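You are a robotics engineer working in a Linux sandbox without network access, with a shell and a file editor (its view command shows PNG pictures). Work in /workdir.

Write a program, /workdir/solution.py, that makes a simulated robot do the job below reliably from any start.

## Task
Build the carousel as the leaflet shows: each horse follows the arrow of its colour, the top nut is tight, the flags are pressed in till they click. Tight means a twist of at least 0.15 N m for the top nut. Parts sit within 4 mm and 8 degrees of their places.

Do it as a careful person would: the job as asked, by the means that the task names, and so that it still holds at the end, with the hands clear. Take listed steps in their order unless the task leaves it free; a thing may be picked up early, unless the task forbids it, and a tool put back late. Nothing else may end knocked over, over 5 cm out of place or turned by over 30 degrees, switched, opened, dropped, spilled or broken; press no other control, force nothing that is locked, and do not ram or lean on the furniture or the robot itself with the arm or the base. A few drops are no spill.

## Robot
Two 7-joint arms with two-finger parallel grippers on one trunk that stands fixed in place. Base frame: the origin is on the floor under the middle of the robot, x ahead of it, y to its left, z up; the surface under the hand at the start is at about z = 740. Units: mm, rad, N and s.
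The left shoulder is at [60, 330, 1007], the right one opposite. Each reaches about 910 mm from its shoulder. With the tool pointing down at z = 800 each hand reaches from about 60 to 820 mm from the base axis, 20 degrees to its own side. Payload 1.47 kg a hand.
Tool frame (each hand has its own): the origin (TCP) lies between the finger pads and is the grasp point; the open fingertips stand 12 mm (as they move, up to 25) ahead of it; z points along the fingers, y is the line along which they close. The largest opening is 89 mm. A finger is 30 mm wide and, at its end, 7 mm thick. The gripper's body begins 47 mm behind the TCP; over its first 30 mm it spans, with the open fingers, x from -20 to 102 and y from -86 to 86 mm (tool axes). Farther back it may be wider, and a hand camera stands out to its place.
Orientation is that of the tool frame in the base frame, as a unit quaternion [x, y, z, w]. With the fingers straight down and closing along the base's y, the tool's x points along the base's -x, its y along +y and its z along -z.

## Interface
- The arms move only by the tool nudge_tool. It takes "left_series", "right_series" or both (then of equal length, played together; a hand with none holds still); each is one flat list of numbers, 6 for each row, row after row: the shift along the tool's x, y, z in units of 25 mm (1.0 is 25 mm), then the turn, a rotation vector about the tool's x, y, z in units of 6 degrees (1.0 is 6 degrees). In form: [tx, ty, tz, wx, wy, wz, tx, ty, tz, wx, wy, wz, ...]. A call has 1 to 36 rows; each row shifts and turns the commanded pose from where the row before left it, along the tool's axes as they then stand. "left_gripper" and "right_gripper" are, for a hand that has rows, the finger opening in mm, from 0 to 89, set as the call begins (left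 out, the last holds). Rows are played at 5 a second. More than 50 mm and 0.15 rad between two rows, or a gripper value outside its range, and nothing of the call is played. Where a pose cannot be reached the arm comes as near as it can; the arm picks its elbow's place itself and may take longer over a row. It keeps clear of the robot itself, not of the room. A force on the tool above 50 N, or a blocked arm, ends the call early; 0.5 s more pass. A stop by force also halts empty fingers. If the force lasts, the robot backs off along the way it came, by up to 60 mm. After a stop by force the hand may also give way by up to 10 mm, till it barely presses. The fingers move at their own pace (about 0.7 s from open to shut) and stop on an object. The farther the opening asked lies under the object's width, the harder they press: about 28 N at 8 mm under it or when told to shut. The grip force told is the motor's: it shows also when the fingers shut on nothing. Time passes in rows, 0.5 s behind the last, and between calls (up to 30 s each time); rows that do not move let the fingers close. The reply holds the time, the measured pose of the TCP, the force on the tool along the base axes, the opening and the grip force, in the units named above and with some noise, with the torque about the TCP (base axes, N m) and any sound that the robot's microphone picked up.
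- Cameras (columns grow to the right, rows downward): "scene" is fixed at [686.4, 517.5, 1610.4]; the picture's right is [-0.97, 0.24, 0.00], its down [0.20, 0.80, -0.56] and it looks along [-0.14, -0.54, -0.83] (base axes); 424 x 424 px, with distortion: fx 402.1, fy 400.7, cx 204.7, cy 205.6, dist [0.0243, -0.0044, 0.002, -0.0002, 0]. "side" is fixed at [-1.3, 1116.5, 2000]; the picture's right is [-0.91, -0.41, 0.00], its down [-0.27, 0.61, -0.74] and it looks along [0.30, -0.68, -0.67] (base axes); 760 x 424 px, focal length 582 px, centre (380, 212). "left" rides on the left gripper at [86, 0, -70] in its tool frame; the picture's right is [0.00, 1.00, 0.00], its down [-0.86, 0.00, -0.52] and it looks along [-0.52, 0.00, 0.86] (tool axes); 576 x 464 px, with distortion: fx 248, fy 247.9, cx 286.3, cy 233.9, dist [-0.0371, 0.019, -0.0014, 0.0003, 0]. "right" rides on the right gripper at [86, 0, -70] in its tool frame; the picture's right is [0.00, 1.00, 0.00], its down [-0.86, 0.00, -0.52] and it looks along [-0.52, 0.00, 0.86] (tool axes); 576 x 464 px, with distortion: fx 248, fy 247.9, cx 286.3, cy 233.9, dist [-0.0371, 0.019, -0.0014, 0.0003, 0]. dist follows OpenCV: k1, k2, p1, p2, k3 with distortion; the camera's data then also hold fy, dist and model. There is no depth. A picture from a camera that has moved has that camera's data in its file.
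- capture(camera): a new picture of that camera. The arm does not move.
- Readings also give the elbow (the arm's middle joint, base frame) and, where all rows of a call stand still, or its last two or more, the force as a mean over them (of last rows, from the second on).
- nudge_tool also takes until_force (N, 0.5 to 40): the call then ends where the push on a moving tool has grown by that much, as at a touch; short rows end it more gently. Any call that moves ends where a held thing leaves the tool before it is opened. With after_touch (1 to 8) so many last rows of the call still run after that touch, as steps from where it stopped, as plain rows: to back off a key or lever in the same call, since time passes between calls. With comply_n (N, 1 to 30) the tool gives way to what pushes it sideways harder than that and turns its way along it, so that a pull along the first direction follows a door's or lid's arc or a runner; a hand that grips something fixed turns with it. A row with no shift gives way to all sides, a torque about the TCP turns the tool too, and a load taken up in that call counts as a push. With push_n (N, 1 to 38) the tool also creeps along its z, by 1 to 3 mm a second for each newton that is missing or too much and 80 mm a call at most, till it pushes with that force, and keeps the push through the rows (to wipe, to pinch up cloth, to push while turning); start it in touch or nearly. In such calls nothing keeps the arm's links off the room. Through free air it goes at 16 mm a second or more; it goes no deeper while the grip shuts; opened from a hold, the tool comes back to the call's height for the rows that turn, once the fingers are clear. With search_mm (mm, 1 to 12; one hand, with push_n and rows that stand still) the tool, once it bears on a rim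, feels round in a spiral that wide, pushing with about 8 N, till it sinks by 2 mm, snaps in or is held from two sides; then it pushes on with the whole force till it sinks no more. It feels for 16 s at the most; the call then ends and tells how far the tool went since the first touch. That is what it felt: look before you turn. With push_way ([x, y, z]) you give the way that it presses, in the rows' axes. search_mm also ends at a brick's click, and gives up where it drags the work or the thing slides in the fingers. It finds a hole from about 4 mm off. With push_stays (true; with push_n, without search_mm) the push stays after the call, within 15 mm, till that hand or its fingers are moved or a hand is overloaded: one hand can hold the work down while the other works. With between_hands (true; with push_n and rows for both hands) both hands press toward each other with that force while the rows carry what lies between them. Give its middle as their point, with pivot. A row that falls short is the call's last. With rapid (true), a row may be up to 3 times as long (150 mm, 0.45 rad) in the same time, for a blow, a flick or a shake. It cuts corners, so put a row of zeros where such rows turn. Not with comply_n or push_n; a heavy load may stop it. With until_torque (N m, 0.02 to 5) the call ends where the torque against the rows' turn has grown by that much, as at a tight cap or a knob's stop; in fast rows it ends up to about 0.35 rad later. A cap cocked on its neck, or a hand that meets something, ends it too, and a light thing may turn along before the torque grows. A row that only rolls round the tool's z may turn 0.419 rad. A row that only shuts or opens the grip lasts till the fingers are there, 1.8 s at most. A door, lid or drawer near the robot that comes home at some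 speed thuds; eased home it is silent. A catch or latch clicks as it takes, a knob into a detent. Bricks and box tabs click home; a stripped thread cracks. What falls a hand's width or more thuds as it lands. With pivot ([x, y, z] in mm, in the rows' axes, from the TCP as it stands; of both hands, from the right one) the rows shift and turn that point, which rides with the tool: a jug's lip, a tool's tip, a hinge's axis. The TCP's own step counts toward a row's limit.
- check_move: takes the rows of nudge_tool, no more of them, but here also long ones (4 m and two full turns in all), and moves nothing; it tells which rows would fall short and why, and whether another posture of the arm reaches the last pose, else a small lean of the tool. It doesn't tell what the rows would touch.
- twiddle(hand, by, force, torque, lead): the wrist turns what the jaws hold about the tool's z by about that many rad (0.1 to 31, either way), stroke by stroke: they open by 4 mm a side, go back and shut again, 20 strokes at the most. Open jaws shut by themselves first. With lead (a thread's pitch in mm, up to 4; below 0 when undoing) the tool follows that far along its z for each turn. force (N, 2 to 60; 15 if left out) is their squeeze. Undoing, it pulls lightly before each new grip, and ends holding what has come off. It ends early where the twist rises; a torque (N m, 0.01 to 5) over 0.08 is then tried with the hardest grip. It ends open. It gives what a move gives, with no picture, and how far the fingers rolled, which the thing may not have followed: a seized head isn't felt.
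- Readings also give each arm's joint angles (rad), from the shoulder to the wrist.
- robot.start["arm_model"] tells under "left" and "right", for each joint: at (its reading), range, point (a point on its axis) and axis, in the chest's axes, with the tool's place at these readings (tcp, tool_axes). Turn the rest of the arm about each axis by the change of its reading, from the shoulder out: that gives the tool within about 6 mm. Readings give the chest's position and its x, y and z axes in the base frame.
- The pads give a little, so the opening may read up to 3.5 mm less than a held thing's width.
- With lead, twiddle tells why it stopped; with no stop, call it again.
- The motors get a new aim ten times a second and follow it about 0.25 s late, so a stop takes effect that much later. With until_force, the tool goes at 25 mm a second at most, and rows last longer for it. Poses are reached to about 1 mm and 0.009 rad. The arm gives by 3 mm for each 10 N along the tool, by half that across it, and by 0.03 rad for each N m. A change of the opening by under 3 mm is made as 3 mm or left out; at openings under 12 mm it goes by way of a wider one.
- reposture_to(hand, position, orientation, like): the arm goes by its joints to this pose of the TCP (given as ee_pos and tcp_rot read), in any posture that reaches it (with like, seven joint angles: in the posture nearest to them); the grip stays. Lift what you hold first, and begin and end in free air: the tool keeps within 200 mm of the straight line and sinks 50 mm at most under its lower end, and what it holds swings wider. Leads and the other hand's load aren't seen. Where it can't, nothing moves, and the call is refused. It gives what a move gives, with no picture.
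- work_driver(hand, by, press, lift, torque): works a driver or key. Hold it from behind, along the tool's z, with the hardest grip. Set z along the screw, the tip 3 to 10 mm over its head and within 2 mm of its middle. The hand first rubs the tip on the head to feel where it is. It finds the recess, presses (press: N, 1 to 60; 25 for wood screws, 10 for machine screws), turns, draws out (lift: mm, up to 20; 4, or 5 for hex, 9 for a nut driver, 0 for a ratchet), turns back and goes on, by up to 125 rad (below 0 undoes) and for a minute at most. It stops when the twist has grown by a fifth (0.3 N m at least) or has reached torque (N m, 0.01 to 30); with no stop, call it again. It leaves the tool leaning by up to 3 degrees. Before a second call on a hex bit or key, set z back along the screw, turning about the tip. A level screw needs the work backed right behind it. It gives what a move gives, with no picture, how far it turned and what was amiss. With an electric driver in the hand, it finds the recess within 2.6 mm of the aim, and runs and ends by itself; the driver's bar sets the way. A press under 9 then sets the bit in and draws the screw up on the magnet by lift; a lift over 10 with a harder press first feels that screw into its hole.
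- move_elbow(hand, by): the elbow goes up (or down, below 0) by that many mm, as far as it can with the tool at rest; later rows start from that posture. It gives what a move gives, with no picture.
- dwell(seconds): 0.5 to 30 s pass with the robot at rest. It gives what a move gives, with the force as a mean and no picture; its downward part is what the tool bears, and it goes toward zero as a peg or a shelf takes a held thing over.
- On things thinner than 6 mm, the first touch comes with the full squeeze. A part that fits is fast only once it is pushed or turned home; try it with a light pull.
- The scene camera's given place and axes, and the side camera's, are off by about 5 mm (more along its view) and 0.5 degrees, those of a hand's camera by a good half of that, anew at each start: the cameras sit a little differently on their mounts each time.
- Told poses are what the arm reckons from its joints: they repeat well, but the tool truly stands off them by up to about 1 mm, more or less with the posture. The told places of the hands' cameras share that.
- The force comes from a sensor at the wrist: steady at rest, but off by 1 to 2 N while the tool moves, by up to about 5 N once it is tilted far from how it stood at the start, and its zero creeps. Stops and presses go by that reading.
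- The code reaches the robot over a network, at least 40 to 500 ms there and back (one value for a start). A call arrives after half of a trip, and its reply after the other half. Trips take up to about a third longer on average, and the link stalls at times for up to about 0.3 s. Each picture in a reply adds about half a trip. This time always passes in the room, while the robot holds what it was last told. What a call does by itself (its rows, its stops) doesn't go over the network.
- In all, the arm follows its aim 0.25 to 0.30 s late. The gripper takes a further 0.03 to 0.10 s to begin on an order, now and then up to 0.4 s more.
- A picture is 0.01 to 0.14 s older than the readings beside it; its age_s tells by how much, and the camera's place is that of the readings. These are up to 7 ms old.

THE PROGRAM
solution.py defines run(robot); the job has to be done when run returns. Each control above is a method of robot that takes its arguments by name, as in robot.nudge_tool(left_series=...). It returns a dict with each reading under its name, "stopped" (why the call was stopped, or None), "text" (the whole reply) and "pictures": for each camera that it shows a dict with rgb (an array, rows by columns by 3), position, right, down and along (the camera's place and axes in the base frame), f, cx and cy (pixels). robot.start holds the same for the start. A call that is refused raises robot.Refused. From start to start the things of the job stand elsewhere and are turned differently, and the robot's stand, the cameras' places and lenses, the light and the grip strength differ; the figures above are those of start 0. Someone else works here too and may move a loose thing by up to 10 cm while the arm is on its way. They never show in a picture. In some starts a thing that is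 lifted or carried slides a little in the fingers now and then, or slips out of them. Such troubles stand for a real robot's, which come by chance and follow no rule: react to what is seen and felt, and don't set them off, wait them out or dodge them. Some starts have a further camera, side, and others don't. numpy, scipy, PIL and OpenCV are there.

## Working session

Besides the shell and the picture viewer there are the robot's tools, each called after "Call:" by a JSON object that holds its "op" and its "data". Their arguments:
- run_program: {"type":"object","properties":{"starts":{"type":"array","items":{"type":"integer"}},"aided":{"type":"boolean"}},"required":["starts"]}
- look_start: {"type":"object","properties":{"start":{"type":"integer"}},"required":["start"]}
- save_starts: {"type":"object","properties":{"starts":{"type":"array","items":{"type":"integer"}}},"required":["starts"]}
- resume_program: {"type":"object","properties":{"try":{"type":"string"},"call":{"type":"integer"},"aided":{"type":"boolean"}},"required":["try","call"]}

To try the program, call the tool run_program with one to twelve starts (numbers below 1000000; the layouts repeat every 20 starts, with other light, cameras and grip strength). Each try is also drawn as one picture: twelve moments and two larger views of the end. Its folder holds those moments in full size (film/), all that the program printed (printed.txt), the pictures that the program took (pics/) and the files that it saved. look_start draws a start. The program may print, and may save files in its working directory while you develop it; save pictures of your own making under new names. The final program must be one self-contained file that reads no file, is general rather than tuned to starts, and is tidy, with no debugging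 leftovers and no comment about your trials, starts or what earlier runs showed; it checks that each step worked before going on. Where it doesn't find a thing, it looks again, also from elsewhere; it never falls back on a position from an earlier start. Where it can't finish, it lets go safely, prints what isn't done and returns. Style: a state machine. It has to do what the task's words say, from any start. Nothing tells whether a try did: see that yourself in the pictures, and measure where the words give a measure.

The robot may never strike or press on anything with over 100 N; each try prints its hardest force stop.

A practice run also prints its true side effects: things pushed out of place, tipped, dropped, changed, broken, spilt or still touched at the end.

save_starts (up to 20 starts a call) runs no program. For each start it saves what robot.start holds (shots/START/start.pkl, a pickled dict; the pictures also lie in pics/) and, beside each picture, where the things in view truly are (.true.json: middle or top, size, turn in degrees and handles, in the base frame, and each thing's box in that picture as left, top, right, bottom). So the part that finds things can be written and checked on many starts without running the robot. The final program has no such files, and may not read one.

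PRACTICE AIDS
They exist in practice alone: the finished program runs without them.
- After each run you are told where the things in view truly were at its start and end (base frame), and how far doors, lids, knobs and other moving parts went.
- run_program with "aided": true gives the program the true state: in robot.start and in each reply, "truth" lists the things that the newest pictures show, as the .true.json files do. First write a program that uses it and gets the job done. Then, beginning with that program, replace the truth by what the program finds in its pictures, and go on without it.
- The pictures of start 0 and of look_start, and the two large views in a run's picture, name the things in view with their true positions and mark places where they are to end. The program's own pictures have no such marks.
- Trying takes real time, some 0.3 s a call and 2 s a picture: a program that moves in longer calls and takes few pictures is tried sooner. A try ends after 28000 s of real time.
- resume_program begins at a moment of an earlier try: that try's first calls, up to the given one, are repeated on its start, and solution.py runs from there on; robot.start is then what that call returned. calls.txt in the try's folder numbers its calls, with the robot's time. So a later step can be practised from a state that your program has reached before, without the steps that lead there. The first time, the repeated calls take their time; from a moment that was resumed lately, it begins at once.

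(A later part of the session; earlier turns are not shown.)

```bash
cd /workdir; cat src/b_arm.py
```

```text
# ---------------------------------------------------------------- the arms

FINGERS, PALM = 24.7, 47.0
CRUISE, HIGH, SPAN = 1000.0, 1080.0, 645.0


class Trouble(Exception):
    """Something that the job cannot go on from."""


class Slipped(Exception):
    """The part has left the fingers."""


def upright(position, facing):
    """The tool pointing straight down, with its camera toward that bearing."""
    return frame(position, facing) @ np.diag([1.0, -1.0, -1.0, 1.0])


class Link:
    """Calls the robot and keeps its newest readings."""

    def __init__(self, robot):
        self.robot, self.readings = robot, dict(robot.start)

    def call(self, control, **arguments):
        reply = getattr(self.robot, control)(**arguments)
        self.readings.update(reply)
        return reply


class Arm:
    """One arm with its gripper and camera. aim is the pose that it was last told."""

    def __init__(self, link, side):
        self.link, self.side, self.outward = link, side, 1 if side == "left" else -1
        start = link.robot.start
        model, chest = start["arm_model"][side], np.array(start["chest position"])
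        self.zero, self.limits = np.array(model["at"]), np.array(model["range"])
        self.pivots, self.axes = np.array(model["point"]) + chest, np.array(model["axis"])
        self.axes /= np.linalg.norm(self.axes, axis=1, keepdims=True)
        self.shoulder = self.pivots[0]
        self.tool = frame(np.array(model["tcp"]) + chest)
        self.tool[:3, :3] = Rotation.from_matrix(np.array(model["tool_axes"]).T).as_matrix()
        self.wrist = np.sign(self.axes[6] @ self.tool[:3, 2])
        self.mount, self.cast, self.offset = np.zeros(6), np.zeros(2), np.zeros(3)
        self.aim, self.home = self.pose, upright((370, 400 * self.outward, CRUISE), 90 * self.outward)
        picture = start["pictures"][side]
        self.lever = (picture["position"] - self.aim[:3, 3]) @ camera_axes(picture)

    def reading(self, name):
        return np.array(self.link.readings[f"{self.side}_{name}"], float)

    @property
    def pose(self):
        pose = frame(self.reading("ee_pos") - self.offset)
        pose[:3, :3] = Rotation.from_quat(self.reading("tcp_rot")).as_matrix()
        return pose

    def look(self):
        """A new view. The camera is placed by the tool's readings, so that the two always agree."""
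        picture = self.link.call("capture", camera=self.side)["pictures"][self.side]
        position = self.pose[:3, 3] + camera_axes(picture) @ self.lever
        return View({**picture, "position": position}, self.mount, self.cast)

    def forward(self, joints):
        """The tool's pose and the elbow's place at these joint angles."""
        links = np.eye(4)
        turns = Rotation.from_rotvec(self.axes * (joints - self.zero)[:, None]).as_matrix()
        for index, (turn, pivot) in enumerate(zip(turns, self.pivots)):
            if index == 3:
                elbow = apply(links, pivot)
            joint = frame(pivot - turn @ pivot)
            joint[:3, :3] = turn
            links = links @ joint
        return links @ self.tool, elbow

    def posture(self, pose, near=None):
        """Joint angles that reach a pose with the elbow up and hardly swung aside, or None."""
        heading = bearing(pose[:3, 3] - self.shoulder)
        aside = polar(1, heading + 90)

        def errors(joints):
            reached, elbow = self.forward(joints)
            turn = Rotation.from_matrix(reached[:3, :3] @ pose[:3, :3].T).as_rotvec()
            return np.r_[(reached - pose)[:3, 3] / 100, turn, (elbow - self.shoulder) @ aside / 20000]

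        forearm = -2.0 * pose[:3, 2] @ aside
        found = []
        for roll in (-2.0, 2.0):
            seed = [np.radians(heading) * self.axes[0, 2], 0.3, 0, 1.9, forearm, 1.2, roll]
            result = least_squares(errors, seed, bounds=(self.limits + [0.15, -0.15]).T, max_nfev=80)
            if np.linalg.norm(result.fun[:6]) < 0.003 and result.x[5] > 0.3:
                swing = abs(result.fun[6]) * 20000
                found.append((swing + (0 if near is None else 10 * abs(result.x[6] - near[6])), result.x))
        return min(found, key=lambda item: item[0])[1] if found else None

    def jump(self, pose, near=None):
        """Goes by the joints, through free air. Tells whether it could."""
        joints = self.posture(pose, near)
        if joints is None:
            return False
        try:
            self.link.call("reposture_to", hand=self.side, position=(pose[:3, 3] + self.offset).tolist(),
                           orientation=Rotation.from_matrix(pose[:3, :3]).as_quat().tolist(), like=joints.tolist())
        except self.link.robot.Refused:
            return False
        arrived = not self.link.readings["stopped"]
        self.aim = pose if arrived else self.pose
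        return arrived

    def rows(self, poses, pace, spin):
        rows, last = [], self.aim
        for pose in poses:
            turn = Rotation.from_matrix(last[:3, :3].T @ pose[:3, :3]).as_rotvec(degrees=True)
            shift = (pose - last)[:3, 3]
            count = int(np.ceil(max(np.linalg.norm(shift) / pace, np.linalg.norm(turn) / spin, 1) - 1e-6))
            for index in range(count):
                axes = (last @ turned(turn * index / count))[:3, :3]
                rows.append(np.r_[shift @ axes / 25, turn / 6] / count)
            last = pose
        return rows

    def move(self, *poses, pace=40.0, spin=8.0, opening=None, **options):
        """Goes straight through the poses, pace mm and spin degrees a row. Gives why it stopped, or None."""
        rows, self.aim = self.rows(poses, pace, spin), poses[-1]
        if opening is not None:
            options[f"{self.side}_gripper"] = float(opening)
        for first in range(0, len(rows), 36):
            series = {f"{self.side}_series": np.concatenate(rows[first:first + 36]).tolist()}
            reply = self.link.call("nudge_tool", **series, **options)
            stopped = reply["stopped"] or ("out of reach" if "out of reach" in reply["text"] else None)
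            if stopped:
                break
        if stopped or np.linalg.norm((self.pose - self.aim)[:3, 3]) > 4:
            self.aim = self.pose
        if stopped and "left the tool" in stopped:
            raise Slipped
        return stopped

    def press(self, force, rows=5, **options):
        """Pushes with that force where the tool stands. Gives the reply's text."""
        self.move(*[self.aim] * rows, push_n=force, **options)
        self.aim = self.pose
        return self.link.readings["text"]

    def lift(self, height, **options):
        return self.move(shifted(self.aim, height * UP), **options)

    def grip(self, opening):
        self.move(self.aim, self.aim, opening=opening)
        return float(self.reading("opening"))

    def trim(self, pose, point):
        """Takes out the level error that the joints leave at a point of the tool's frame."""
        for _ in range(2):
            left = apply(pose, point) - apply(self.pose, point)
            if np.hypot(*left[:2]) < 0.4:
                break
            self.move(shifted(self.aim, left * [0.6, 0.6, 0]))

    def roll_room(self, way):
        """How many degrees the wrist can still roll about the tool's z, that way."""
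        return np.degrees(self.limits[6, 1] - 0.2 - way * self.wrist * self.reading("joint angles")[6])

    def screw(self, angle, sink=0.0, spin=22.0, **options):
        """Rolls about the tool's z and goes along it by sink. Gives why it stopped, or None."""
        shares = np.linspace(0, 1, int(abs(angle) / spin) + 2)[1:]
        return self.move(*[self.aim @ frame((0, 0, sink * s), angle * s) for s in shares], spin=spin, **options)

    def roll_to(self, pose):
        """The turn about the vertical that leads to a pose within the wrist's range."""
        joints = self.posture(pose, self.reading("joint angles"))
        short = wrap(yaw_of(pose) - yaw_of(self.aim))
        if joints is None:
            return short
        swing = wrap(bearing(pose[:3, 3] - self.shoulder) - bearing(self.aim[:3, 3] - self.shoulder))
        rough = swing - self.wrist * np.degrees(joints[6] - self.reading("joint angles")[6])
        return rough + wrap(short - rough)

    def sweep(self, pose, by=(), **options):
        """Goes to a pose by way of these points, rolling evenly as it goes."""
        corners = np.array([self.aim[:3, 3], *by, pose[:3, 3]])
        lengths = np.r_[0, np.cumsum(np.linalg.norm(np.diff(corners, axis=0), axis=1) + 1e-6)]
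        roll = self.roll_to(pose)
        shares = np.linspace(0, 1, int(max(lengths[-1] / 32, abs(roll) / 7.5)) + 2)[1:]
        path = []
        for share in shares:
            point = [np.interp(share * lengths[-1], lengths, column) for column in corners.T]
            path.append(shifted(pose, point - pose[:3, 3], (share - 1) * roll * UP))
        return self.move(*path, **options)

    def above(self, pose, top=CRUISE):
        """The nearest pose at that height that the arm reaches."""
        out = min(apart(pose, self.shoulder), SPAN + 0.55 * (CRUISE - top))
        spot = np.r_[self.shoulder[:2], top] + polar(out, bearing(pose[:3, 3] - self.shoulder))
        return shifted(pose, spot - pose[:3, 3])

    def reaches(self, pose, top=CRUISE):
        """Tells whether the arm gets to a pose from that height, without flipping its wrist or nearing the other arm."""
        wrist = apply(pose, -300 * UP)
        if apart(wrist, self.shoulder) > 700 or apart(wrist, self.home[:3, 3] * [1, -1, 1]) < 190:
            return False
        low = self.posture(pose)
        high = None if low is None else self.posture(self.above(pose, top))
        return high is not None and np.abs(high - low)[4:].max() < 1.0

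    def rise(self, top=CRUISE):
        if self.aim[2, 3] < top - 45:
            self.move(self.above(self.aim, top))

    def travel(self, pose, opening=None, top=CRUISE):
        """Goes up, across by the joints, and down to the pose. Tells whether it could."""
        self.rise(top)
        high = pose if pose[2, 3] >= top - 45 else self.above(pose, top)
        if not self.jump(high) and (lean_of(pose) + lean_of(self.aim) > 30 or self.sweep(high)):
            return False
        if high is not pose:
            self.move(pose, opening=opening)
        return True

    def look_round(self, place, height=975.0, turn=0.0, wider=0.0):
        """Views of a place from four sides."""
        ahead = bearing(place - self.shoulder)
        middle = self.shoulder + polar(min(apart(place, self.shoulder) - 8, SPAN - 15), ahead)
        for quarter, tilt in enumerate((15, -10, 0, -10)):
            facing = ahead + (210 + 90 * quarter + turn) * self.outward
            spot = middle + polar(20 + 2 * tilt + wider, facing) + polar(25, facing - 90)
            pose = self.above(upright(spot, facing) @ turned((0, -tilt, 0)), height)
            if self.travel(pose):
                yield self.look()

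    def park(self):
        if apart(self.aim, self.home) > 20:
            self.travel(self.home)


# ---------------------------------------------------------------- room for the hand

Pinch = namedtuple("Pinch", "merit tool way width opening erects")


@lru_cache
def hand(opening):
    """Points throughout the gripper, its camera and the wrist, in the tool's frame."""
    gap = opening / 2
    finger = np.concatenate([block((-15, 15), (gap, gap + 7), (11, FINGERS)),
                             block((-15, 15), (gap, gap + 14), (-45, 11), 6),
                             block((-8, 8), (gap, gap + 34), (-50, -22), 8),
                             block((-8, 8), (gap, gap + 52), (-72, -33), 8)])
    return np.concatenate([finger, finger * [1, -1, 1], block((-24, 37), (-53, 53), (-85, -43), 9),
                           block((37, 115), (-17, 17), (-125, -63), 9), block((-60, 45), (-45, 45), (-280, -79), 14),
                           spun([(120, -330), (120, -280)], 15)])


class Relief:
    """The heights of the things on the table, each widened by a margin."""
    CELL, SIZE = 2.0, 700

    def __init__(self, points, floor, margin):
        heights = np.full((self.SIZE, self.SIZE), floor, np.float32)
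        np.maximum.at(heights, self.cells(points), points[:, 2])
        self.floor, self.heights = floor, cv2.dilate(heights, disk(2 * margin / self.CELL))

    def cells(self, points):
        return tuple(np.clip(points[:, :2] / self.CELL + [0, self.SIZE / 2], 0, self.SIZE - 1).astype(int).T)

    def room(self, pose, points):
        """How far these points of a pose could sink."""
        points = apply(pose, points)
        return float(np.min(points[:, 2] - self.heights[self.cells(points)]))

    @cached_property
    def openness(self):
        """For each cell amid the things: how far it lies from them and from their outer bounds."""
        taken = (self.heights > self.floor + 2).astype(np.uint8)
        amid = cv2.fillConvexPoly(np.zeros_like(taken), cv2.convexHull(cv2.findNonZero(taken)), 1)
        return cv2.distanceTransform(amid - taken, cv2.DIST_L2, 5) * self.CELL

    def clearings(self):
        """Free places on the floor, the widest first."""
        free = self.openness.copy()
        while free.max() > 30:
            row, column = np.unravel_index(np.argmax(free), free.shape)
            yield np.array([row * self.CELL, (column - self.SIZE / 2) * self.CELL, self.floor])
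            cv2.circle(free, (int(column), int(row)), int(40 / self.CELL), 0, -1)

    def gain(self, points, shift):
        """Rates a shift of these points: by how much in the open they end, and how many run into a thing."""
        path = (points + step for step in line(0 * shift, shift, int(np.linalg.norm(shift) / 10) + 1)[1:])
        blocked = max(np.mean(moved[:, 2] < self.heights[self.cells(moved)] - 3) for moved in path)
        return self.openness[self.cells(points + shift)].mean() - 200 * blocked - 0.03 * np.linalg.norm(shift)


def stands(homes):
    """Points on the dowels and racks of these parts; a rack runs on to the next part in line."""
    points = []
    for (part, home), (other, place) in product(homes, repeat=2):
        x, y, _ = np.abs(apply(np.linalg.inv(home), place[:3, 3]))
        if home is place or (part.slender and type(other) is type(part) and 3 * y < x < 100):
            points += [apply(home, part.stand) + share * (place - home)[:3, 3] for share in (0, 1 / 3, 2 / 3)]
    return np.concatenate(points)


def straddles(tool, points, width):
    """Tells whether the fingers can shut to that width, and the hand touch these points nowhere else."""
    x, y, z = apply(np.linalg.inv(tool), points).T
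    return not np.any((np.abs(x) < 16.5) & (z < FINGERS + 1.5) & (np.abs(y) > width / 2 + 1.5) | (z < 7 - PALM))


def pinches(part, pose, tight, wide):
    """The ways to take a part in any attitude, the best first; those count most from which it can be stood up.

    tight and wide are the relief with a small and with a large margin."""
    points, found = apply(pose, part.points[::3]), []
    flats = [0, 90, 180, 270] if isinstance(part, Horse) else []
    for roll, angle in product(flats + list(bearing(pose[2, :3]) + np.arange(0, 360, 30)), range(-135, 136, 15)):
        axes = pose @ upright((0, 0, 0), roll) @ turned((0, angle, 0))
        if axes[2, 2] > -0.47 or abs(axes[2, 1]) > 0.42:
            continue
        way, options = UP - axes[2, 1] * axes[:3, 1], []
        for (height, width), inset, edge, play in product(part.pinches, (2.3, 4, 7, 12), (0, -6, 6, -11, 11), (14, 7)):
            tool = shifted(axes, height * pose[:3, 2]) @ frame((edge, 0, inset - FINGERS))
            body, path = hand(width + play), [shifted(tool, back * way) for back in (0, 10, 20, 30)]
            if all(tight.room(at, body) > 0 and straddles(at, points, width) for at in path):
                clear = apply(np.linalg.inv(pose) @ tool, body)[:, 2].min() > 4 - 0.8 * part.foot
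                erects = clear and abs(angle) <= 60 and (not flats or (roll in flats and angle <= 0))
                merit = (20 * erects + 4 * (wide.room(tool, body) > 0) + 0.1 * play + 0.5 * min(inset, 15 - abs(edge), 7)
                         - 0.02 * abs(edge) - 8 * abs(axes[2, 1]) - (lean_of(tool) ** 2 + erects * angle ** 2) / 1500)
                options.append(Pinch(merit, tool, way, width, width + play, erects))
        found += sorted(options, key=lambda pinch: -pinch.merit)[:1]
    return sorted(found, key=lambda pinch: -pinch.merit)
```

```bash
cd /workdir; cat src/a_vision.py
```

```text
"""Builds the toy carousel: column, six horses, canopy disc, roof, top nut, six flags.

Lengths are in mm, angles in degrees, forces in N. A pose is a 4 x 4 matrix in the base frame.
"""
from collections import Counter, namedtuple
from contextlib import suppress
from enum import Enum
from functools import cached_property, lru_cache
from itertools import islice, product

import cv2
import numpy as np
from scipy.optimize import least_squares
from scipy.spatial.transform import Rotation

TABLE = 740.0
UP = np.array([0.0, 0.0, 1.0])


# ---------------------------------------------------------------- geometry

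def frame(origin=(0, 0, 0), yaw=0.0):
    pose = np.eye(4)
    pose[:3, :3] = Rotation.from_euler("z", yaw, degrees=True).as_matrix()
    pose[:3, 3] = origin
    return pose


def turned(vector):
    """A pure turn, given as a rotation vector in degrees."""
    pose = np.eye(4)
    pose[:3, :3] = Rotation.from_rotvec(np.radians(vector)).as_matrix()
    return pose


def shifted(pose, shift, turn=(0, 0, 0)):
    """The pose shifted, and turned about its own origin, along the base axes."""
    moved = turned(turn) @ pose
    moved[:3, 3] = pose[:3, 3] + shift
    return moved


def apply(pose, points):
    return np.asarray(points, float) @ pose[:3, :3].T + pose[:3, 3]


def yaw_of(pose):
    return bearing(pose[:3, 0])


def lean_of(pose):
    return float(np.degrees(np.arccos(np.clip(abs(pose[2, 2]), 0, 1))))


def wrap(angle, period=360.0):
    return (angle + period / 2) % period - period / 2


def bearing(vector):
    return float(np.degrees(np.arctan2(vector[1], vector[0])))


def apart(a, b):
    """The level distance between two poses or points."""
    a, b = (np.asarray(c)[:2, 3] if np.ndim(c) == 2 else np.asarray(c)[:2] for c in (a, b))
    return float(np.linalg.norm(a - b))


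def polar(radius, angle, z=0.0):
    radius, angle, z = np.broadcast_arrays(radius, np.radians(angle), z)
    return np.stack([radius * np.cos(angle), radius * np.sin(angle), z], -1).astype(float)


def line(a, b, count):
    return np.linspace(np.asarray(a, float), np.asarray(b, float), count)


def ramp(value, low, high):
    return np.clip((value - low) / (high - low), 0, 1)


# ---------------------------------------------------------------- pictures

WOOD = np.array([0.24, -0.39])
PAINTS = ("pink", "white", "teal")


def chroma(rgb):
    """log(red / green) and log(blue / green): the colour without its brightness."""
    logs = np.log(cv2.GaussianBlur(rgb, (0, 0), 0.7) + 4)
    return logs[..., [0, 2]] - logs[..., [1]]


def camera_axes(picture):
    return np.stack([picture[name] for name in ("right", "down", "along")], 1)


class View:
    """A picture with its camera, corrected by the camera's true seat on its mount."""

    def __init__(self, picture, mount, cast):
        self.rgb = picture["rgb"].astype(np.float32)
        self.linear = (self.rgb / 255) ** 2.2
        self.focal = np.array([picture["f"], picture.get("fy", picture["f"])])
        self.middle = np.array([picture["cx"], picture["cy"]])
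        self.dist = np.array(picture.get("dist", np.zeros(5)), float)
        self.told = frame(picture["position"])
        self.told[:3, :3] = camera_axes(picture)
        self.remount(mount)
        self.maps = self._colour_maps(cast)

    def remount(self, mount, shift=(0, 0, 0)):
        self.camera = frame(shift) @ self.told @ frame(mount[:3]) @ turned(mount[3:])
        self.eye = self.camera[:3, 3]

    def _colour_maps(self, cast):
        u, v = np.moveaxis(chroma(self.rgb) - cast.astype(np.float32), 2, 0)
        light = cv2.GaussianBlur(self.rgb.max(2), (0, 0), 0.7)
        light /= np.percentile(light, 90)
        lit = ramp(light, 0.12, 0.22)
        rough = cv2.medianBlur(self.rgb.astype(np.uint8), 21).astype(np.float32)
        contrast = np.linalg.norm(self.rgb - rough, axis=2) / (np.linalg.norm(rough, axis=2) + 20)
        maps = {
            "teal": ramp(u, -0.30, -0.52) * ramp(light, 0.06, 0.12),
            "mat": ramp(u, 0.0, -0.12) * ramp(u, -0.50, -0.36) * lit,
            "white": ramp(v, -0.38, -0.24) * ramp(u, -0.14, -0.04) * ramp(u, 0.36, 0.24)
            * ramp(light, 0.28, 0.42),
            "pink": ramp(v, -0.22, -0.08) * ramp(u, 0.25, 0.38) * ramp(u, 0.88, 0.72) * lit,
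            "red": ramp(u, 0.45, 0.75) * ramp(v, 0.02, -0.08) * ramp(v, -0.7, -0.5) * lit,
            "wood": ramp(v, -0.26, -0.34) * ramp(v, -0.78, -0.62) * ramp(u, 0.0, 0.1)
            * ramp(u, 0.55, 0.42) * lit,
            "gold": ramp(v + 0.6 * (u - 0.25), -0.56, -0.74) * ramp(u, -0.05, 0.1) * lit,
            "warmth": ramp(v + 0.6 * (u - 0.25), -0.2, -1.0) * ramp(u, -0.45, -0.2) * lit,
            "yellow": ramp(v, -0.7, -1.05) * lit,
            "dark": ramp(light, 0.36, 0.2) * ramp(np.hypot(u, v), 0.5, 0.35),
            "hole": ramp(light, 0.5, 0.3),
            "spot": ramp(contrast, 0.05, 0.25) * ramp(rough[..., 1] / (rough[..., 0] + 4), 1.2, 1.5),
        }
        maps["stripe"] = np.maximum(maps["red"], maps["white"])
        maps["paint"] = np.max([maps[colour] for colour in PAINTS], axis=0)
        return {name: image.astype(np.float32) for name, image in maps.items()}

    def project(self, points):
        local = (np.asarray(points, float) - self.eye) @ self.camera[:3, :3]
        depth = np.maximum(local[..., 2], 1e-3)
        x, y = np.clip(local[..., 0] / depth, -3, 3), np.clip(local[..., 1] / depth, -3, 3)
        k1, k2, p1, p2, k3 = self.dist
        r2 = x * x + y * y
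        gain = 1 + r2 * (k1 + r2 * (k2 + r2 * k3))
        bent = np.stack([x * gain + 2 * p1 * x * y + p2 * (r2 + 2 * x * x),
                         y * gain + 2 * p2 * x * y + p1 * (r2 + 2 * y * y)], -1)
        return bent * self.focal + self.middle

    @staticmethod
    def sample(image, pixels):
        listed = pixels.reshape(-1, 2).astype(np.float32)
        padded = np.pad(listed, ((0, 1024 - len(listed) % 1024), (0, 0))).reshape(-1, 1024, 2)
        values = cv2.remap(image, padded, None, cv2.INTER_LINEAR)
        values = values.reshape(-1, *image.shape[2:])[:len(listed)]
        return values.reshape(*pixels.shape[:-1], *image.shape[2:])

    def faces(self, points):
        """Which points lie in the part of the picture that the fingers leave free."""
        pixels = self.project(points)
        return np.all((pixels > 12) & (pixels < self.middle * [2, 1] + [-12, 28]), axis=-1)

    def shows(self, colour, points):
        """How much each point is seen in that colour, from 0 to 1."""
        return self.sample(self.maps[colour], self.project(points))

    def cast_at(self, points):
        """How far the colour of the wood at these points lies from its neutral value."""
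        return np.median(self.sample(chroma(self.rgb), self.project(points)), axis=0) - WOOD

    def edges(self, curve, colour, reach):
        """Finds, next to each point of a curve, a step that has that colour on its left only.

        Gives the points that have one, the step's pixel, its normal and its strength."""
        pixels = self.project(curve)
        along = np.gradient(pixels, axis=0)
        along /= np.linalg.norm(along, axis=1, keepdims=True) + 1e-9
        left = along[:, ::-1] * [1, -1]
        offsets = np.arange(-reach - 2, reach + 2.01, 0.5)
        across = pixels[:, None] + offsets[:, None] * left[:, None]
        profile, tint, dark = (sum(self.sample(image, across + s * along[:, None]) for s in (-0.8, 0, 0.8)) / 3
                               for image in (self.linear, self.maps[colour], self.maps["dark"]))
        step = profile[:, 4:] - profile[:, :-4] + profile[:, 3:-1] - profile[:, 1:-3]
        slope = np.linalg.norm(step, axis=2) / 2
        before, top, after = slope[:, 1:-3], slope[:, 2:-2], slope[:, 3:-1]
        strength = top / (np.linalg.norm(profile[:, 4:-4], axis=2) + 0.02)
        good = (top >= before) & (top >= after) & (strength > 0.06) & (tint[:, 8:] - tint[:, :-8] > 0.2)
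        if colour != "hole":
            good &= np.maximum(dark[:, 8:], dark[:, :-8]) < 0.5
        offsets = offsets[4:-4] + 0.25 * (after - before) / np.maximum(2 * top - before - after, 1e-6)
        best = np.arange(len(pixels)), np.argmax(good * top * np.exp(-0.5 * (offsets / reach) ** 2), axis=1)
        found = pixels + offsets[best][:, None] * left
        good = good[best] & np.all((found > 4) & (found < np.array(self.rgb.shape[1::-1]) - 5), axis=1)
        return curve[good], found[good], left[good], np.minimum(strength[best][good] / 0.3, 1)


# ---------------------------------------------------------------- the kit

def lathe(profile, count, rings=4):
    """Points and outward normals of a turned surface; the profile runs from below upward."""
    points, normals = [], []
    angles = (np.arange(count) + 0.5) * 360 / count
    for (r0, z0), (r1, z1) in zip(profile, profile[1:]):
        for share in (np.arange(rings) + 0.5) / rings:
            points.append(polar(r0 + (r1 - r0) * share, angles, z0 + (z1 - z0) * share))
            normals.append(polar(z1 - z0, angles, r0 - r1) / np.hypot(z1 - z0, r0 - r1))
    return np.concatenate(points), np.concatenate(normals)


def flat(points):
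    points = np.asarray(points, float).reshape(-1, 3)
    return points, np.tile(UP, (len(points), 1))


def filled(corners, pitch):
    """Grid points inside a polygon."""
    corners = np.array(corners, np.float32)
    axes = [np.arange(low + pitch / 2, high, pitch) for low, high in zip(corners.min(0), corners.max(0))]
    return np.array([(a, b) for a in axes[0] for b in axes[1]
                     if cv2.pointPolygonTest(corners, (float(a), float(b)), False) > 0])


def plate(corners, half_width):
    """Points throughout an upright plate with that outline in x and z."""
    layers = np.linspace(0.3 - half_width, half_width - 0.3, int(1.5 * half_width) + 1)
    return np.array([(x, y, z) for x, z in filled(corners, 1.0) for y in layers])


def spun(profile, pitch=2.0):
    """Points throughout a turned body; the profile runs from below upward."""
    rings = filled([(0, profile[0][1])] + profile + [(0, profile[-1][1])], pitch)
    return np.concatenate([arc(radius, z, 0, 180, pitch) for radius, z in rings])


def block(xs, ys, zs, pitch=4.0):
    """Points throughout a box."""
    axes = [np.linspace(low, high, int(abs(high - low) / pitch) + 2) for low, high in (xs, ys, zs)]
    return np.stack(np.meshgrid(*axes), -1).reshape(-1, 3)


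def striped(points, normals, red_at):
    red = np.cos(6 * (np.arctan2(points[:, 1], points[:, 0]) - np.radians(red_at))) > 0
    return [("red", points[red], normals[red]), ("white", points[~red], normals[~red])]


def arc(radius, z, middle, half, pitch=1.5):
    count = max(4, int(np.radians(2 * half) * radius / pitch))
    return polar(radius, middle + np.linspace(-half, half, count), z)


def drum(eye, radius, low, high, colour, pitch=1.5):
    """The near lower rim and the two sides of an upright cylinder, as seen from the eye."""
    toward = bearing(eye)
    half = np.degrees(np.arccos(min(radius / max(np.hypot(*eye[:2]), 1e-6), 0.95)))
    count = max(3, int((high - low) / pitch / 2))
    sides = [(colour, polar(radius, toward + s * half, np.linspace(low + 1.5, high - 1.5, count)[::s]))
             for s in (-1, 1)]
    return [(colour, arc(radius, low, toward, half, pitch))] + sides


class Part:
    """A part's shape about its axis, with the origin at its lower end.

    cloud: (colour, points, normals) of its surface; core: the same, whichever way it is turned;
    solid: (colour, points) throughout it; stand: points on the rack or dowel that it comes on;
    pinches: (height, width) where it may be taken when it has fallen; foot: the radius that it stands on;
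    outline(eye): (colour, curve) of the edges that an eye there sees, the colour on the curve's left."""
    period = 360.0
    rest = lead = 0.0
    least = 0.6
    slender = False
    stand = np.zeros((0, 3))

    @cached_property
    def points(self):
        return np.concatenate([points for _, points in self.solid])

    def outline(self, eye):
        raise NotImplementedError


class Base(Part):
    """The origin is the middle of the platform; x points at one of the six sockets."""
    name, period, least = "base", 60.0, 0.35
    HEIGHT, RADIUS, RING, ROD, SOCKET = 19.0, 75.0, 53.0, 151.0, 15.0
    height = 0.0

    def __init__(self):
        rim = [("red", *lathe([(75, -15), (75, 0), (72, 0)], 36, 1))]
        inside = np.concatenate([polar(53, np.arange(30, 360, 60)), arc(39, 0, 0, 170, 20), arc(67, 0, 0, 170, 20)])
        paint = [(x, y, 0) for x in (-7.5, -5, 5, 7.5) for y in (-9, -5, 0, 5, 9)]
        self.core = rim + [("wood", *flat(arc(67, 0, 0, 170, 25))), ("paint", *flat(arc(53, 0, 0, 175, 13)))]
        self.cloud = rim + [("wood", *flat(inside)),
                            ("paint", *flat([apply(self.socket(60 * k), paint) for k in range(6)]))]
        self.solid = [("wood", np.concatenate([spun([(76, -1.5), (76, 0.5)]), spun([(4, 0), (4, self.ROD)])]))]

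    def socket(self, angle):
        return frame(polar(self.RING, angle), angle)

    def outline(self, eye):
        curves = [("wood", arc(71.8, 0, 0, 179, 4))]
        for angle in range(0, 360, 60):
            socket = self.socket(angle)
            curves += [("hole", apply(socket @ frame(yaw=side), line((3.2, -1.2, 0), (3.2, 1.2, 0), 3)))
                       for side in (0, 90, 180, 270)]
            curves += [("paint", apply(socket, line((9 * s, -6 * s, 0), (9 * s, 6 * s, 0), 5))) for s in (-1, 1)]
        return curves

    def arrow(self, views, pose, angle):
        """The colour of the arrow at a socket, and 1 if it points anticlockwise, else -1."""
        def seen(colour, points):
            points = apply(pose @ self.socket(angle), points)
            return np.median([view.shows(colour, points).mean() for view in views])

        colour = max(PAINTS, key=lambda paint: seen(paint, arc(7, 0, 0, 160, 3)))
        return colour, max((1, -1), key=lambda way: seen(colour, line((0, 14 * way, 0), (0, 16 * way, 0), 3)))


class Column(Part):
    name, period = "column", 60.0
    height, width, radius, hold = 88.0, 34.0, 17.0, 100.0
    pinches, foot, grain, stand = ((74, 34), (44, 34)), 17.0, 4.5, spun([(4, 0), (4, 14)])

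    def __init__(self):
        surface = lathe([(17, 0), (17, 88), (6, 88)], 48, 6)
        self.cloud = striped(*surface, 15)
        self.core = [(colour, *lathe([(17, 0), (17, 88), (6, 88)], 11, 2)) for colour in ("red", "white")]
        self.solid = [("stripe", spun([(17, 0), (17, 88)]))]

    def outline(self, eye):
        toward = bearing(eye)
        seams = [("red" if angle % 60 else "white", polar(17, angle, np.linspace(5, 83, 12)))
                 for angle in range(0, 360, 30) if abs(wrap(angle - toward)) < 50]
        return drum(eye, 17, 0, 88, "stripe") + seams + [("stripe", arc(17, 88, toward + 180, 90))]


class Disc(Part):
    name, period, rest = "canopy disc", 60.0, 12.0
    height, width, radius, hold = 23.0, 26.0, 76.0, 34.5
    pinches, foot, grain, stand = ((18, 26),), 13.0, 9.0, block((-20, 20), (-20, 20), (0, 0), 2)
    THICK, RING = 8.0, 64.0

    def __init__(self):
        rim = [("teal", *flat(arc(72, 8, 0, 178, 6)))]
        self.core = [("teal", *flat(arc(r, 8, 0, 165, 30))) for r in (57, 69)]
        self.cloud = rim + [("spot", *flat(polar(self.RING, np.arange(0, 360, 60), 8)))]
        plank = spun([(75, 0), (75, 8)])
        self.solid = [("teal", plank[np.hypot(*plank.T[:2]) > 40]), ("wood", spun([(13, 8), (13, 23)]))]

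    def outline(self, eye):
        toward = bearing(eye)
        curves = [arc(13, 8, toward, 70)[::-1], arc(13, 23, toward + 180, 70)[::-1]]
        curves += [polar(self.RING, angle, 8) + arc(2.65, 0, 0, 168, 1)[::-1] for angle in range(0, 360, 60)]
        for angle in range(0, 360, 10):
            near = eye @ polar(1, angle) > self.radius
            curves.append(polar(69.2, angle, 0 if near else 8) + arc(6.8, 0, angle, 40, 2))
        return [("teal", curve) for curve in curves]


class Roof(Part):
    name, period = "roof", 60.0
    height, width, radius, hold = 42.0, 28.0, 50.0, 54.5
    pinches, foot, grain = ((37, 28),), 14.0, 6.0

    def __init__(self):
        hub = [("gold", *lathe([(14, 28), (14, 42), (6, 42)], 12, 2))]
        self.cloud = striped(*lathe([(50, 1), (14, 28)], 48, 5), 45) + hub
        self.core = [(colour, *lathe([(50, 1), (20, 24)], 11, 2)) for colour in ("red", "white")] + hub
        cone = spun([(50, 0), (14, 28)])
        self.solid = [("stripe", cone[np.hypot(*cone.T[:2]) > 28]), ("gold", spun([(14, 28), (14, 42)]))]

    def outline(self, eye):
        toward = bearing(eye)
        seams = [("white" if angle % 60 else "red", line(polar(46, angle, 4), polar(18, angle, 25), 8))
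                 for angle in range(0, 360, 30) if abs(wrap(angle - toward)) < 100]
        return seams + [("stripe", arc(50, 0.5, toward, 110, 2)), ("gold", arc(14, 28, toward, 70))]


class Nut(Part):
    name, period = "top nut", 0.0
    height, width, radius, hold = 34.0, 25.0, 12.5, 28.0
    pinches, foot, grain, stand = ((12, 25), (7, 25)), 12.5, 2.0, spun([(4, 0), (4, 10)])

    def __init__(self):
        profile = [(12.5, 0), (12.5, 15), (5, 20), (7.5, 26), (5, 32), (0, 34)]
        self.cloud = [("gold", *lathe(profile[:2], 24, 5)), ("gold", *lathe(profile[1:], 16, 2))]
        self.core = [("gold", *lathe(profile, 6, 1))]
        self.solid = [("gold", spun(profile))]

    def outline(self, eye):
        middle = np.array([0, 0, 26.3])
        ray = (eye - middle) / np.linalg.norm(eye - middle)
        across = polar(1, bearing(eye) + 90)
        x, y, _ = arc(7.5, 0, 90, 80, 1).T
        ball = middle + x[:, None] * across + y[:, None] * np.cross(ray, across)
        return drum(eye, 12.5, 0, 15, "gold", 1) + [("gold", ball)]


class Horse(Part):
    """x is the way that the horse looks."""
    least = 0.4
    height, width, radius, hold, slender = 102.0, 6.0, 24.0, 99.0, True
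    pinches, foot, grain = ((88, 6), (80, 6), (96, 6), (11, 6)), 3.0, 2.8
    stand = block((-20, 20), (-11, 11), (18, 18), 2)
    BODY = [(-22.5, 41), (-21, 51), (-6, 53), (-6, 45), (5.5, 45), (5.5, 53.5), (11, 68.5), (17, 64.5),
            (23, 58), (21, 55), (15, 57), (14.5, 46.5), (19.5, 41), (19, 33), (17, 33), (16, 39),
            (12, 37), (8.5, 28.5), (7, 30.5), (7, 40), (-6, 40), (-6.5, 34), (-10, 27.5), (-12, 30),
            (-13, 33.5), (-18, 29), (-19.5, 31.5), (-14, 40.5), (-15.5, 48.5), (-19, 48.5), (-20.5, 41)]

    def __init__(self, colour):
        self.colour, self.name = colour, colour + " horse"
        saddle = [(-5.5, 45), (5.5, 45), (5.5, 53.5), (-5.5, 53.5)]
        pole = [plate([(-3, low), (3, low), (3, high), (-3, high)], 3) for low, high in ((17, 41), (52, 102))]
        self.cloud = [(colour, *flat(plate(self.BODY, 4))),
                      ("gold", *flat(np.concatenate(pole + [plate(saddle, 4.5)])))]
        self.core = [("gold", *flat(line((0, 0, 54), (0, 0, 99), 8))), (colour, *flat(arc(12, 48, 0, 165, 6)))]
        gold = np.concatenate([self.cloud[1][1], plate([(-3, 0), (3, 0), (3, 17), (-3, 17)], 3)])
        self.solid = [(colour, self.cloud[0][1]), ("gold", gold)]

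    def outline(self, eye):
        near = np.sign(eye[1])

        def edge(colour, y, start, end, count):
            return colour, line((start[0], y * near, start[1]), (end[0], y * near, end[1]), count)[::int(-near)]

        rear, front = (-3 if eye[0] * way > 3 else 3 for way in (-1, 1))
        return [edge("gold", 3, (-1.5, 0), (1.5, 0), 7), edge("gold", 4.5, (-3, 45), (3, 45), 5),
                edge("gold", rear, (-3, 28), (-3, 3), 11), edge("gold", front, (3, 3), (3, 28), 11),
                edge(self.colour, -4, (-8, 52.7), (-19, 51.3), 6), edge(self.colour, -4, (22, 59), (17.5, 64), 4)]


class Flag(Part):
    """x is the way that the pennant points."""
    name, rest, lead, least = "flag", 3.0, 7.0, 0.35
    height, width, radius, hold, slender = 45.0, 4.0, 20.0, 46.0, True
    pinches, foot, grain = ((18, 12), (14, 12)), 2.5, 1.3
    stand = block((-14, 14), (-8, 8), (7, 7), 2)
    PEG, COLLAR = 8.0, 20.0
    PENNANT = [(2, 32), (20, 38.5), (2, 45)]

    def __init__(self):
        stem = [lathe([(5.8, 8), (5.8, 20), (2, 20)], 36, 10)[0], lathe([(1.8, 20), (1.8, 45)], 10, 25)[0]]
        self.cloud = [("yellow", *flat(np.concatenate(stem + [plate(self.PENNANT, 0.6)])))]
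        self.core = [("yellow", *flat(line((0, 0, 10), (0, 0, 42), 9)))]
        self.points = spun([(2.5, 0), (2.5, 8), (6, 8), (6, 20), (2, 20), (2, 45)], 1.0)
        self.solid = [("yellow", np.concatenate([self.points] + 3 * [plate(self.PENNANT, 0.6)]))]

    def outline(self, eye):
        curves = drum(eye, 6, 8, 20, "gold", 0.8) + drum(eye, 2.5, 0, 5, "gold", 0.8)[:1]
        if abs(eye[1]) > abs(eye[0]):
            low, tip, high = ((x, 0, z) for x, z in self.PENNANT[::int(-np.sign(eye[1]))])
            curves += [("gold", line(start, end, 14)[2:-2]) for start, end in ((low, tip), (tip, high))]
            curves += drum(eye, 2, 23, 45, "gold")[1:]
        return curves


BASE, COLUMN, DISC, ROOF, NUT, FLAG = Base(), Column(), Disc(), Roof(), Nut(), Flag()
HORSES = {colour: Horse(colour) for colour in PAINTS}


# ---------------------------------------------------------------- finding parts

def in_sight(view, cloud, pose, slender):
    """The colours and points of a cloud that the view can see, with the area that each stands for."""
    groups = [(colour, apply(pose, points), normals @ pose[:3, :3].T) for colour, points, normals in cloud]
    if slender:
        points = np.concatenate([group[1] for group in groups])
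        ranges = np.linalg.norm(points - view.eye, axis=1)
        order = np.argsort(ranges)
        cells = np.floor(view.project(points[order]) * ranges.mean() / view.focal / 1.5) @ [1, 10000]
        nearest = np.zeros(len(points), bool)
        nearest[order[np.unique(cells, return_index=True)[1]]] = True
        masks = np.split(nearest, np.cumsum([len(group[1]) for group in groups])[:-1])
        return [(colour, points[mask], np.ones(mask.sum())) for (colour, points, _), mask in zip(groups, masks)]
    seen = []
    for colour, points, normals in groups:
        rays = view.eye - points
        facing = np.sum(normals * rays, 1) / np.linalg.norm(rays, axis=1)
        seen.append((colour, points[facing > 0], facing[facing > 0]))
    return seen


def likeness(view, seen, shifts):
    """For each shift: how well the picture shows the points' colours (0 to 1), and the area explained."""
    sums = np.array([view.shows(colour, points + shifts[:, None]) @ areas for colour, points, areas in seen])
    totals = np.array([areas.sum() + 1e-6 for _, _, areas in seen])[:, None]
    return np.exp(np.mean(np.log(sums / totals + 0.05), axis=0)) / 1.05, np.sum(sums - 0.4 * totals, axis=0)


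def score(view, part, pose):
    return float(likeness(view, in_sight(view, part.cloud, pose, part.slender), np.zeros((1, 3)))[0][0])


def grid(reach, count):
    steps = np.linspace(-reach, reach, count)
    return np.array([(x, y, 0) for x in steps for y in steps])


def climb(views, part, pose, reach, swing):
    """The likeliest pose within that reach and swing of a pose, after its score in the first view."""
    swing = min(swing, part.period / 2)
    while True:
        shifts = grid(reach, 7)
        count = 2 * int(max(2, swing / min(15, 1 + part.period / 15))) + 1
        turns = np.linspace(-swing, swing, count if swing else 1)
        scores = np.zeros((len(turns), len(shifts)))
        for view in views:
            for row, turn in zip(scores, turns):
                seen = in_sight(view, part.cloud, shifted(pose, 0, turn * UP), part.slender)
                row += likeness(view, seen, shifts)[int(part.slender)]
        scores -= 1e-3 * np.linalg.norm(shifts, axis=1) / reach
        turn, shift = np.unravel_index(np.argmax(scores), scores.shape)
        pose = shifted(pose, shifts[shift], turns[turn] * UP)
        if reach < 1:
            return score(views[0], part, pose), pose
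        reach, swing = reach * 0.45, min(swing * 0.5, 3 * swing / count)


def search(view, part, spots, least):
    """The poses among the spots at which an upright part scores at least that, best first."""
    scores = []
    for chunk in np.array_split(spots, len(spots) // 150 + 1):
        middle = chunk.mean(0)
        scores.append(likeness(view, in_sight(view, part.core, frame(middle), False), chunk - middle)[0])
    scores, found = np.concatenate(scores), []
    for _ in range(12):
        if scores.max() < 0.25:
            break
        spot = spots[np.argmax(scores)]
        scores[np.linalg.norm(spots - spot, axis=1) < 22] = 0
        found.append(climb([view], part, frame(spot), 6, 180))
    kept = []
    for value, pose in sorted(found, key=lambda item: -item[0]):
        if value >= least and all(apart(pose, other) > 25 for _, other in kept):
            kept.append((value, pose))
    return kept


def matches(view, outline, pose, reach):
    """Pairs the points of an outline with the edges that the picture shows next to them."""
    inverse = np.linalg.inv(pose)
    curves = outline(apply(inverse, view.eye))
    found = [view.edges(apply(pose, curve), colour, reach) for colour, curve in curves]
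    points, pixels, normals, weights = (np.concatenate(column) for column in zip(*found))
    return apply(inverse, points), pixels, normals, weights


def misfit(view, pose, points, pixels, normals, weights):
    return np.sum((view.project(apply(pose, points)) - pixels) * normals, axis=1) * weights


def fit(view, outline, pose, doubt, prior=None, pivot=None):
    """Fits a pose to the picture's edges. doubt is how far it may lie from the prior: three shifts
    of the pivot and three turns about it. Gives the pose and the count of edges that agree."""
    prior = pose if prior is None else prior
    pivot = frame(prior[:3, 3] if pivot is None else pivot)
    local = np.linalg.inv(pivot) @ prior
    doubt = np.maximum(np.array(doubt, float), 1e-3)
    start = np.linalg.inv(pivot) @ pose @ np.linalg.inv(local)
    change = np.r_[start[:3, 3], Rotation.from_matrix(start[:3, :3]).as_rotvec(degrees=True)]

    def changed(values):
        return pivot @ frame(values[:3]) @ turned(values[3:]) @ local

    agreeing = 0
    for reach in (3.0, 2.0, 1.5):
        pairs = matches(view, outline, pose, reach)
        if len(pairs[0]) < 6:
            return pose, 0
        for _ in range(5):
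            errors = misfit(view, pose, *pairs)
            slopes = np.stack([misfit(view, changed(trial), *pairs) - errors
                               for trial in change + 0.01 * np.eye(6)], 1) / 0.01
            trust = 4 / (1 + (errors / (0.25 * reach)) ** 2)
            normal = slopes.T @ (trust[:, None] * slopes) + np.diag(doubt ** -2)
            change = change - np.linalg.solve(normal, slopes.T @ (trust * errors) + change / doubt ** 2)
            pose = changed(change)
        agreeing = int(np.sum(np.abs(misfit(view, pose, *pairs)) < 0.6 * pairs[3]))
    return pose, agreeing


def calibrate(views, poses):
    """From several views of the base: the camera's seat, the base's pose and the error in pixels."""
    pairs = [matches(view, BASE.outline, pose, 1.5) for view, pose in zip(views, poses)]

    def errors(values):
        for view in views:
            view.remount(values[:6])
        pose = frame(values[6:9], values[9])
        edges = [misfit(view, pose, *pair) for view, pair in zip(views, pairs)]
        return np.concatenate(edges + [values[:3] / 10, values[3:6]])

    guess = np.r_[np.zeros(6), np.mean([pose[:3, 3] for pose in poses], 0), yaw_of(poses[0])]
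    guess = least_squares(errors, guess).x
    result = least_squares(errors, guess, loss="cauchy", f_scale=0.3)
    return result.x[:6], frame(result.x[6:9], result.x[9]), float(np.median(np.abs(errors(result.x))))
```

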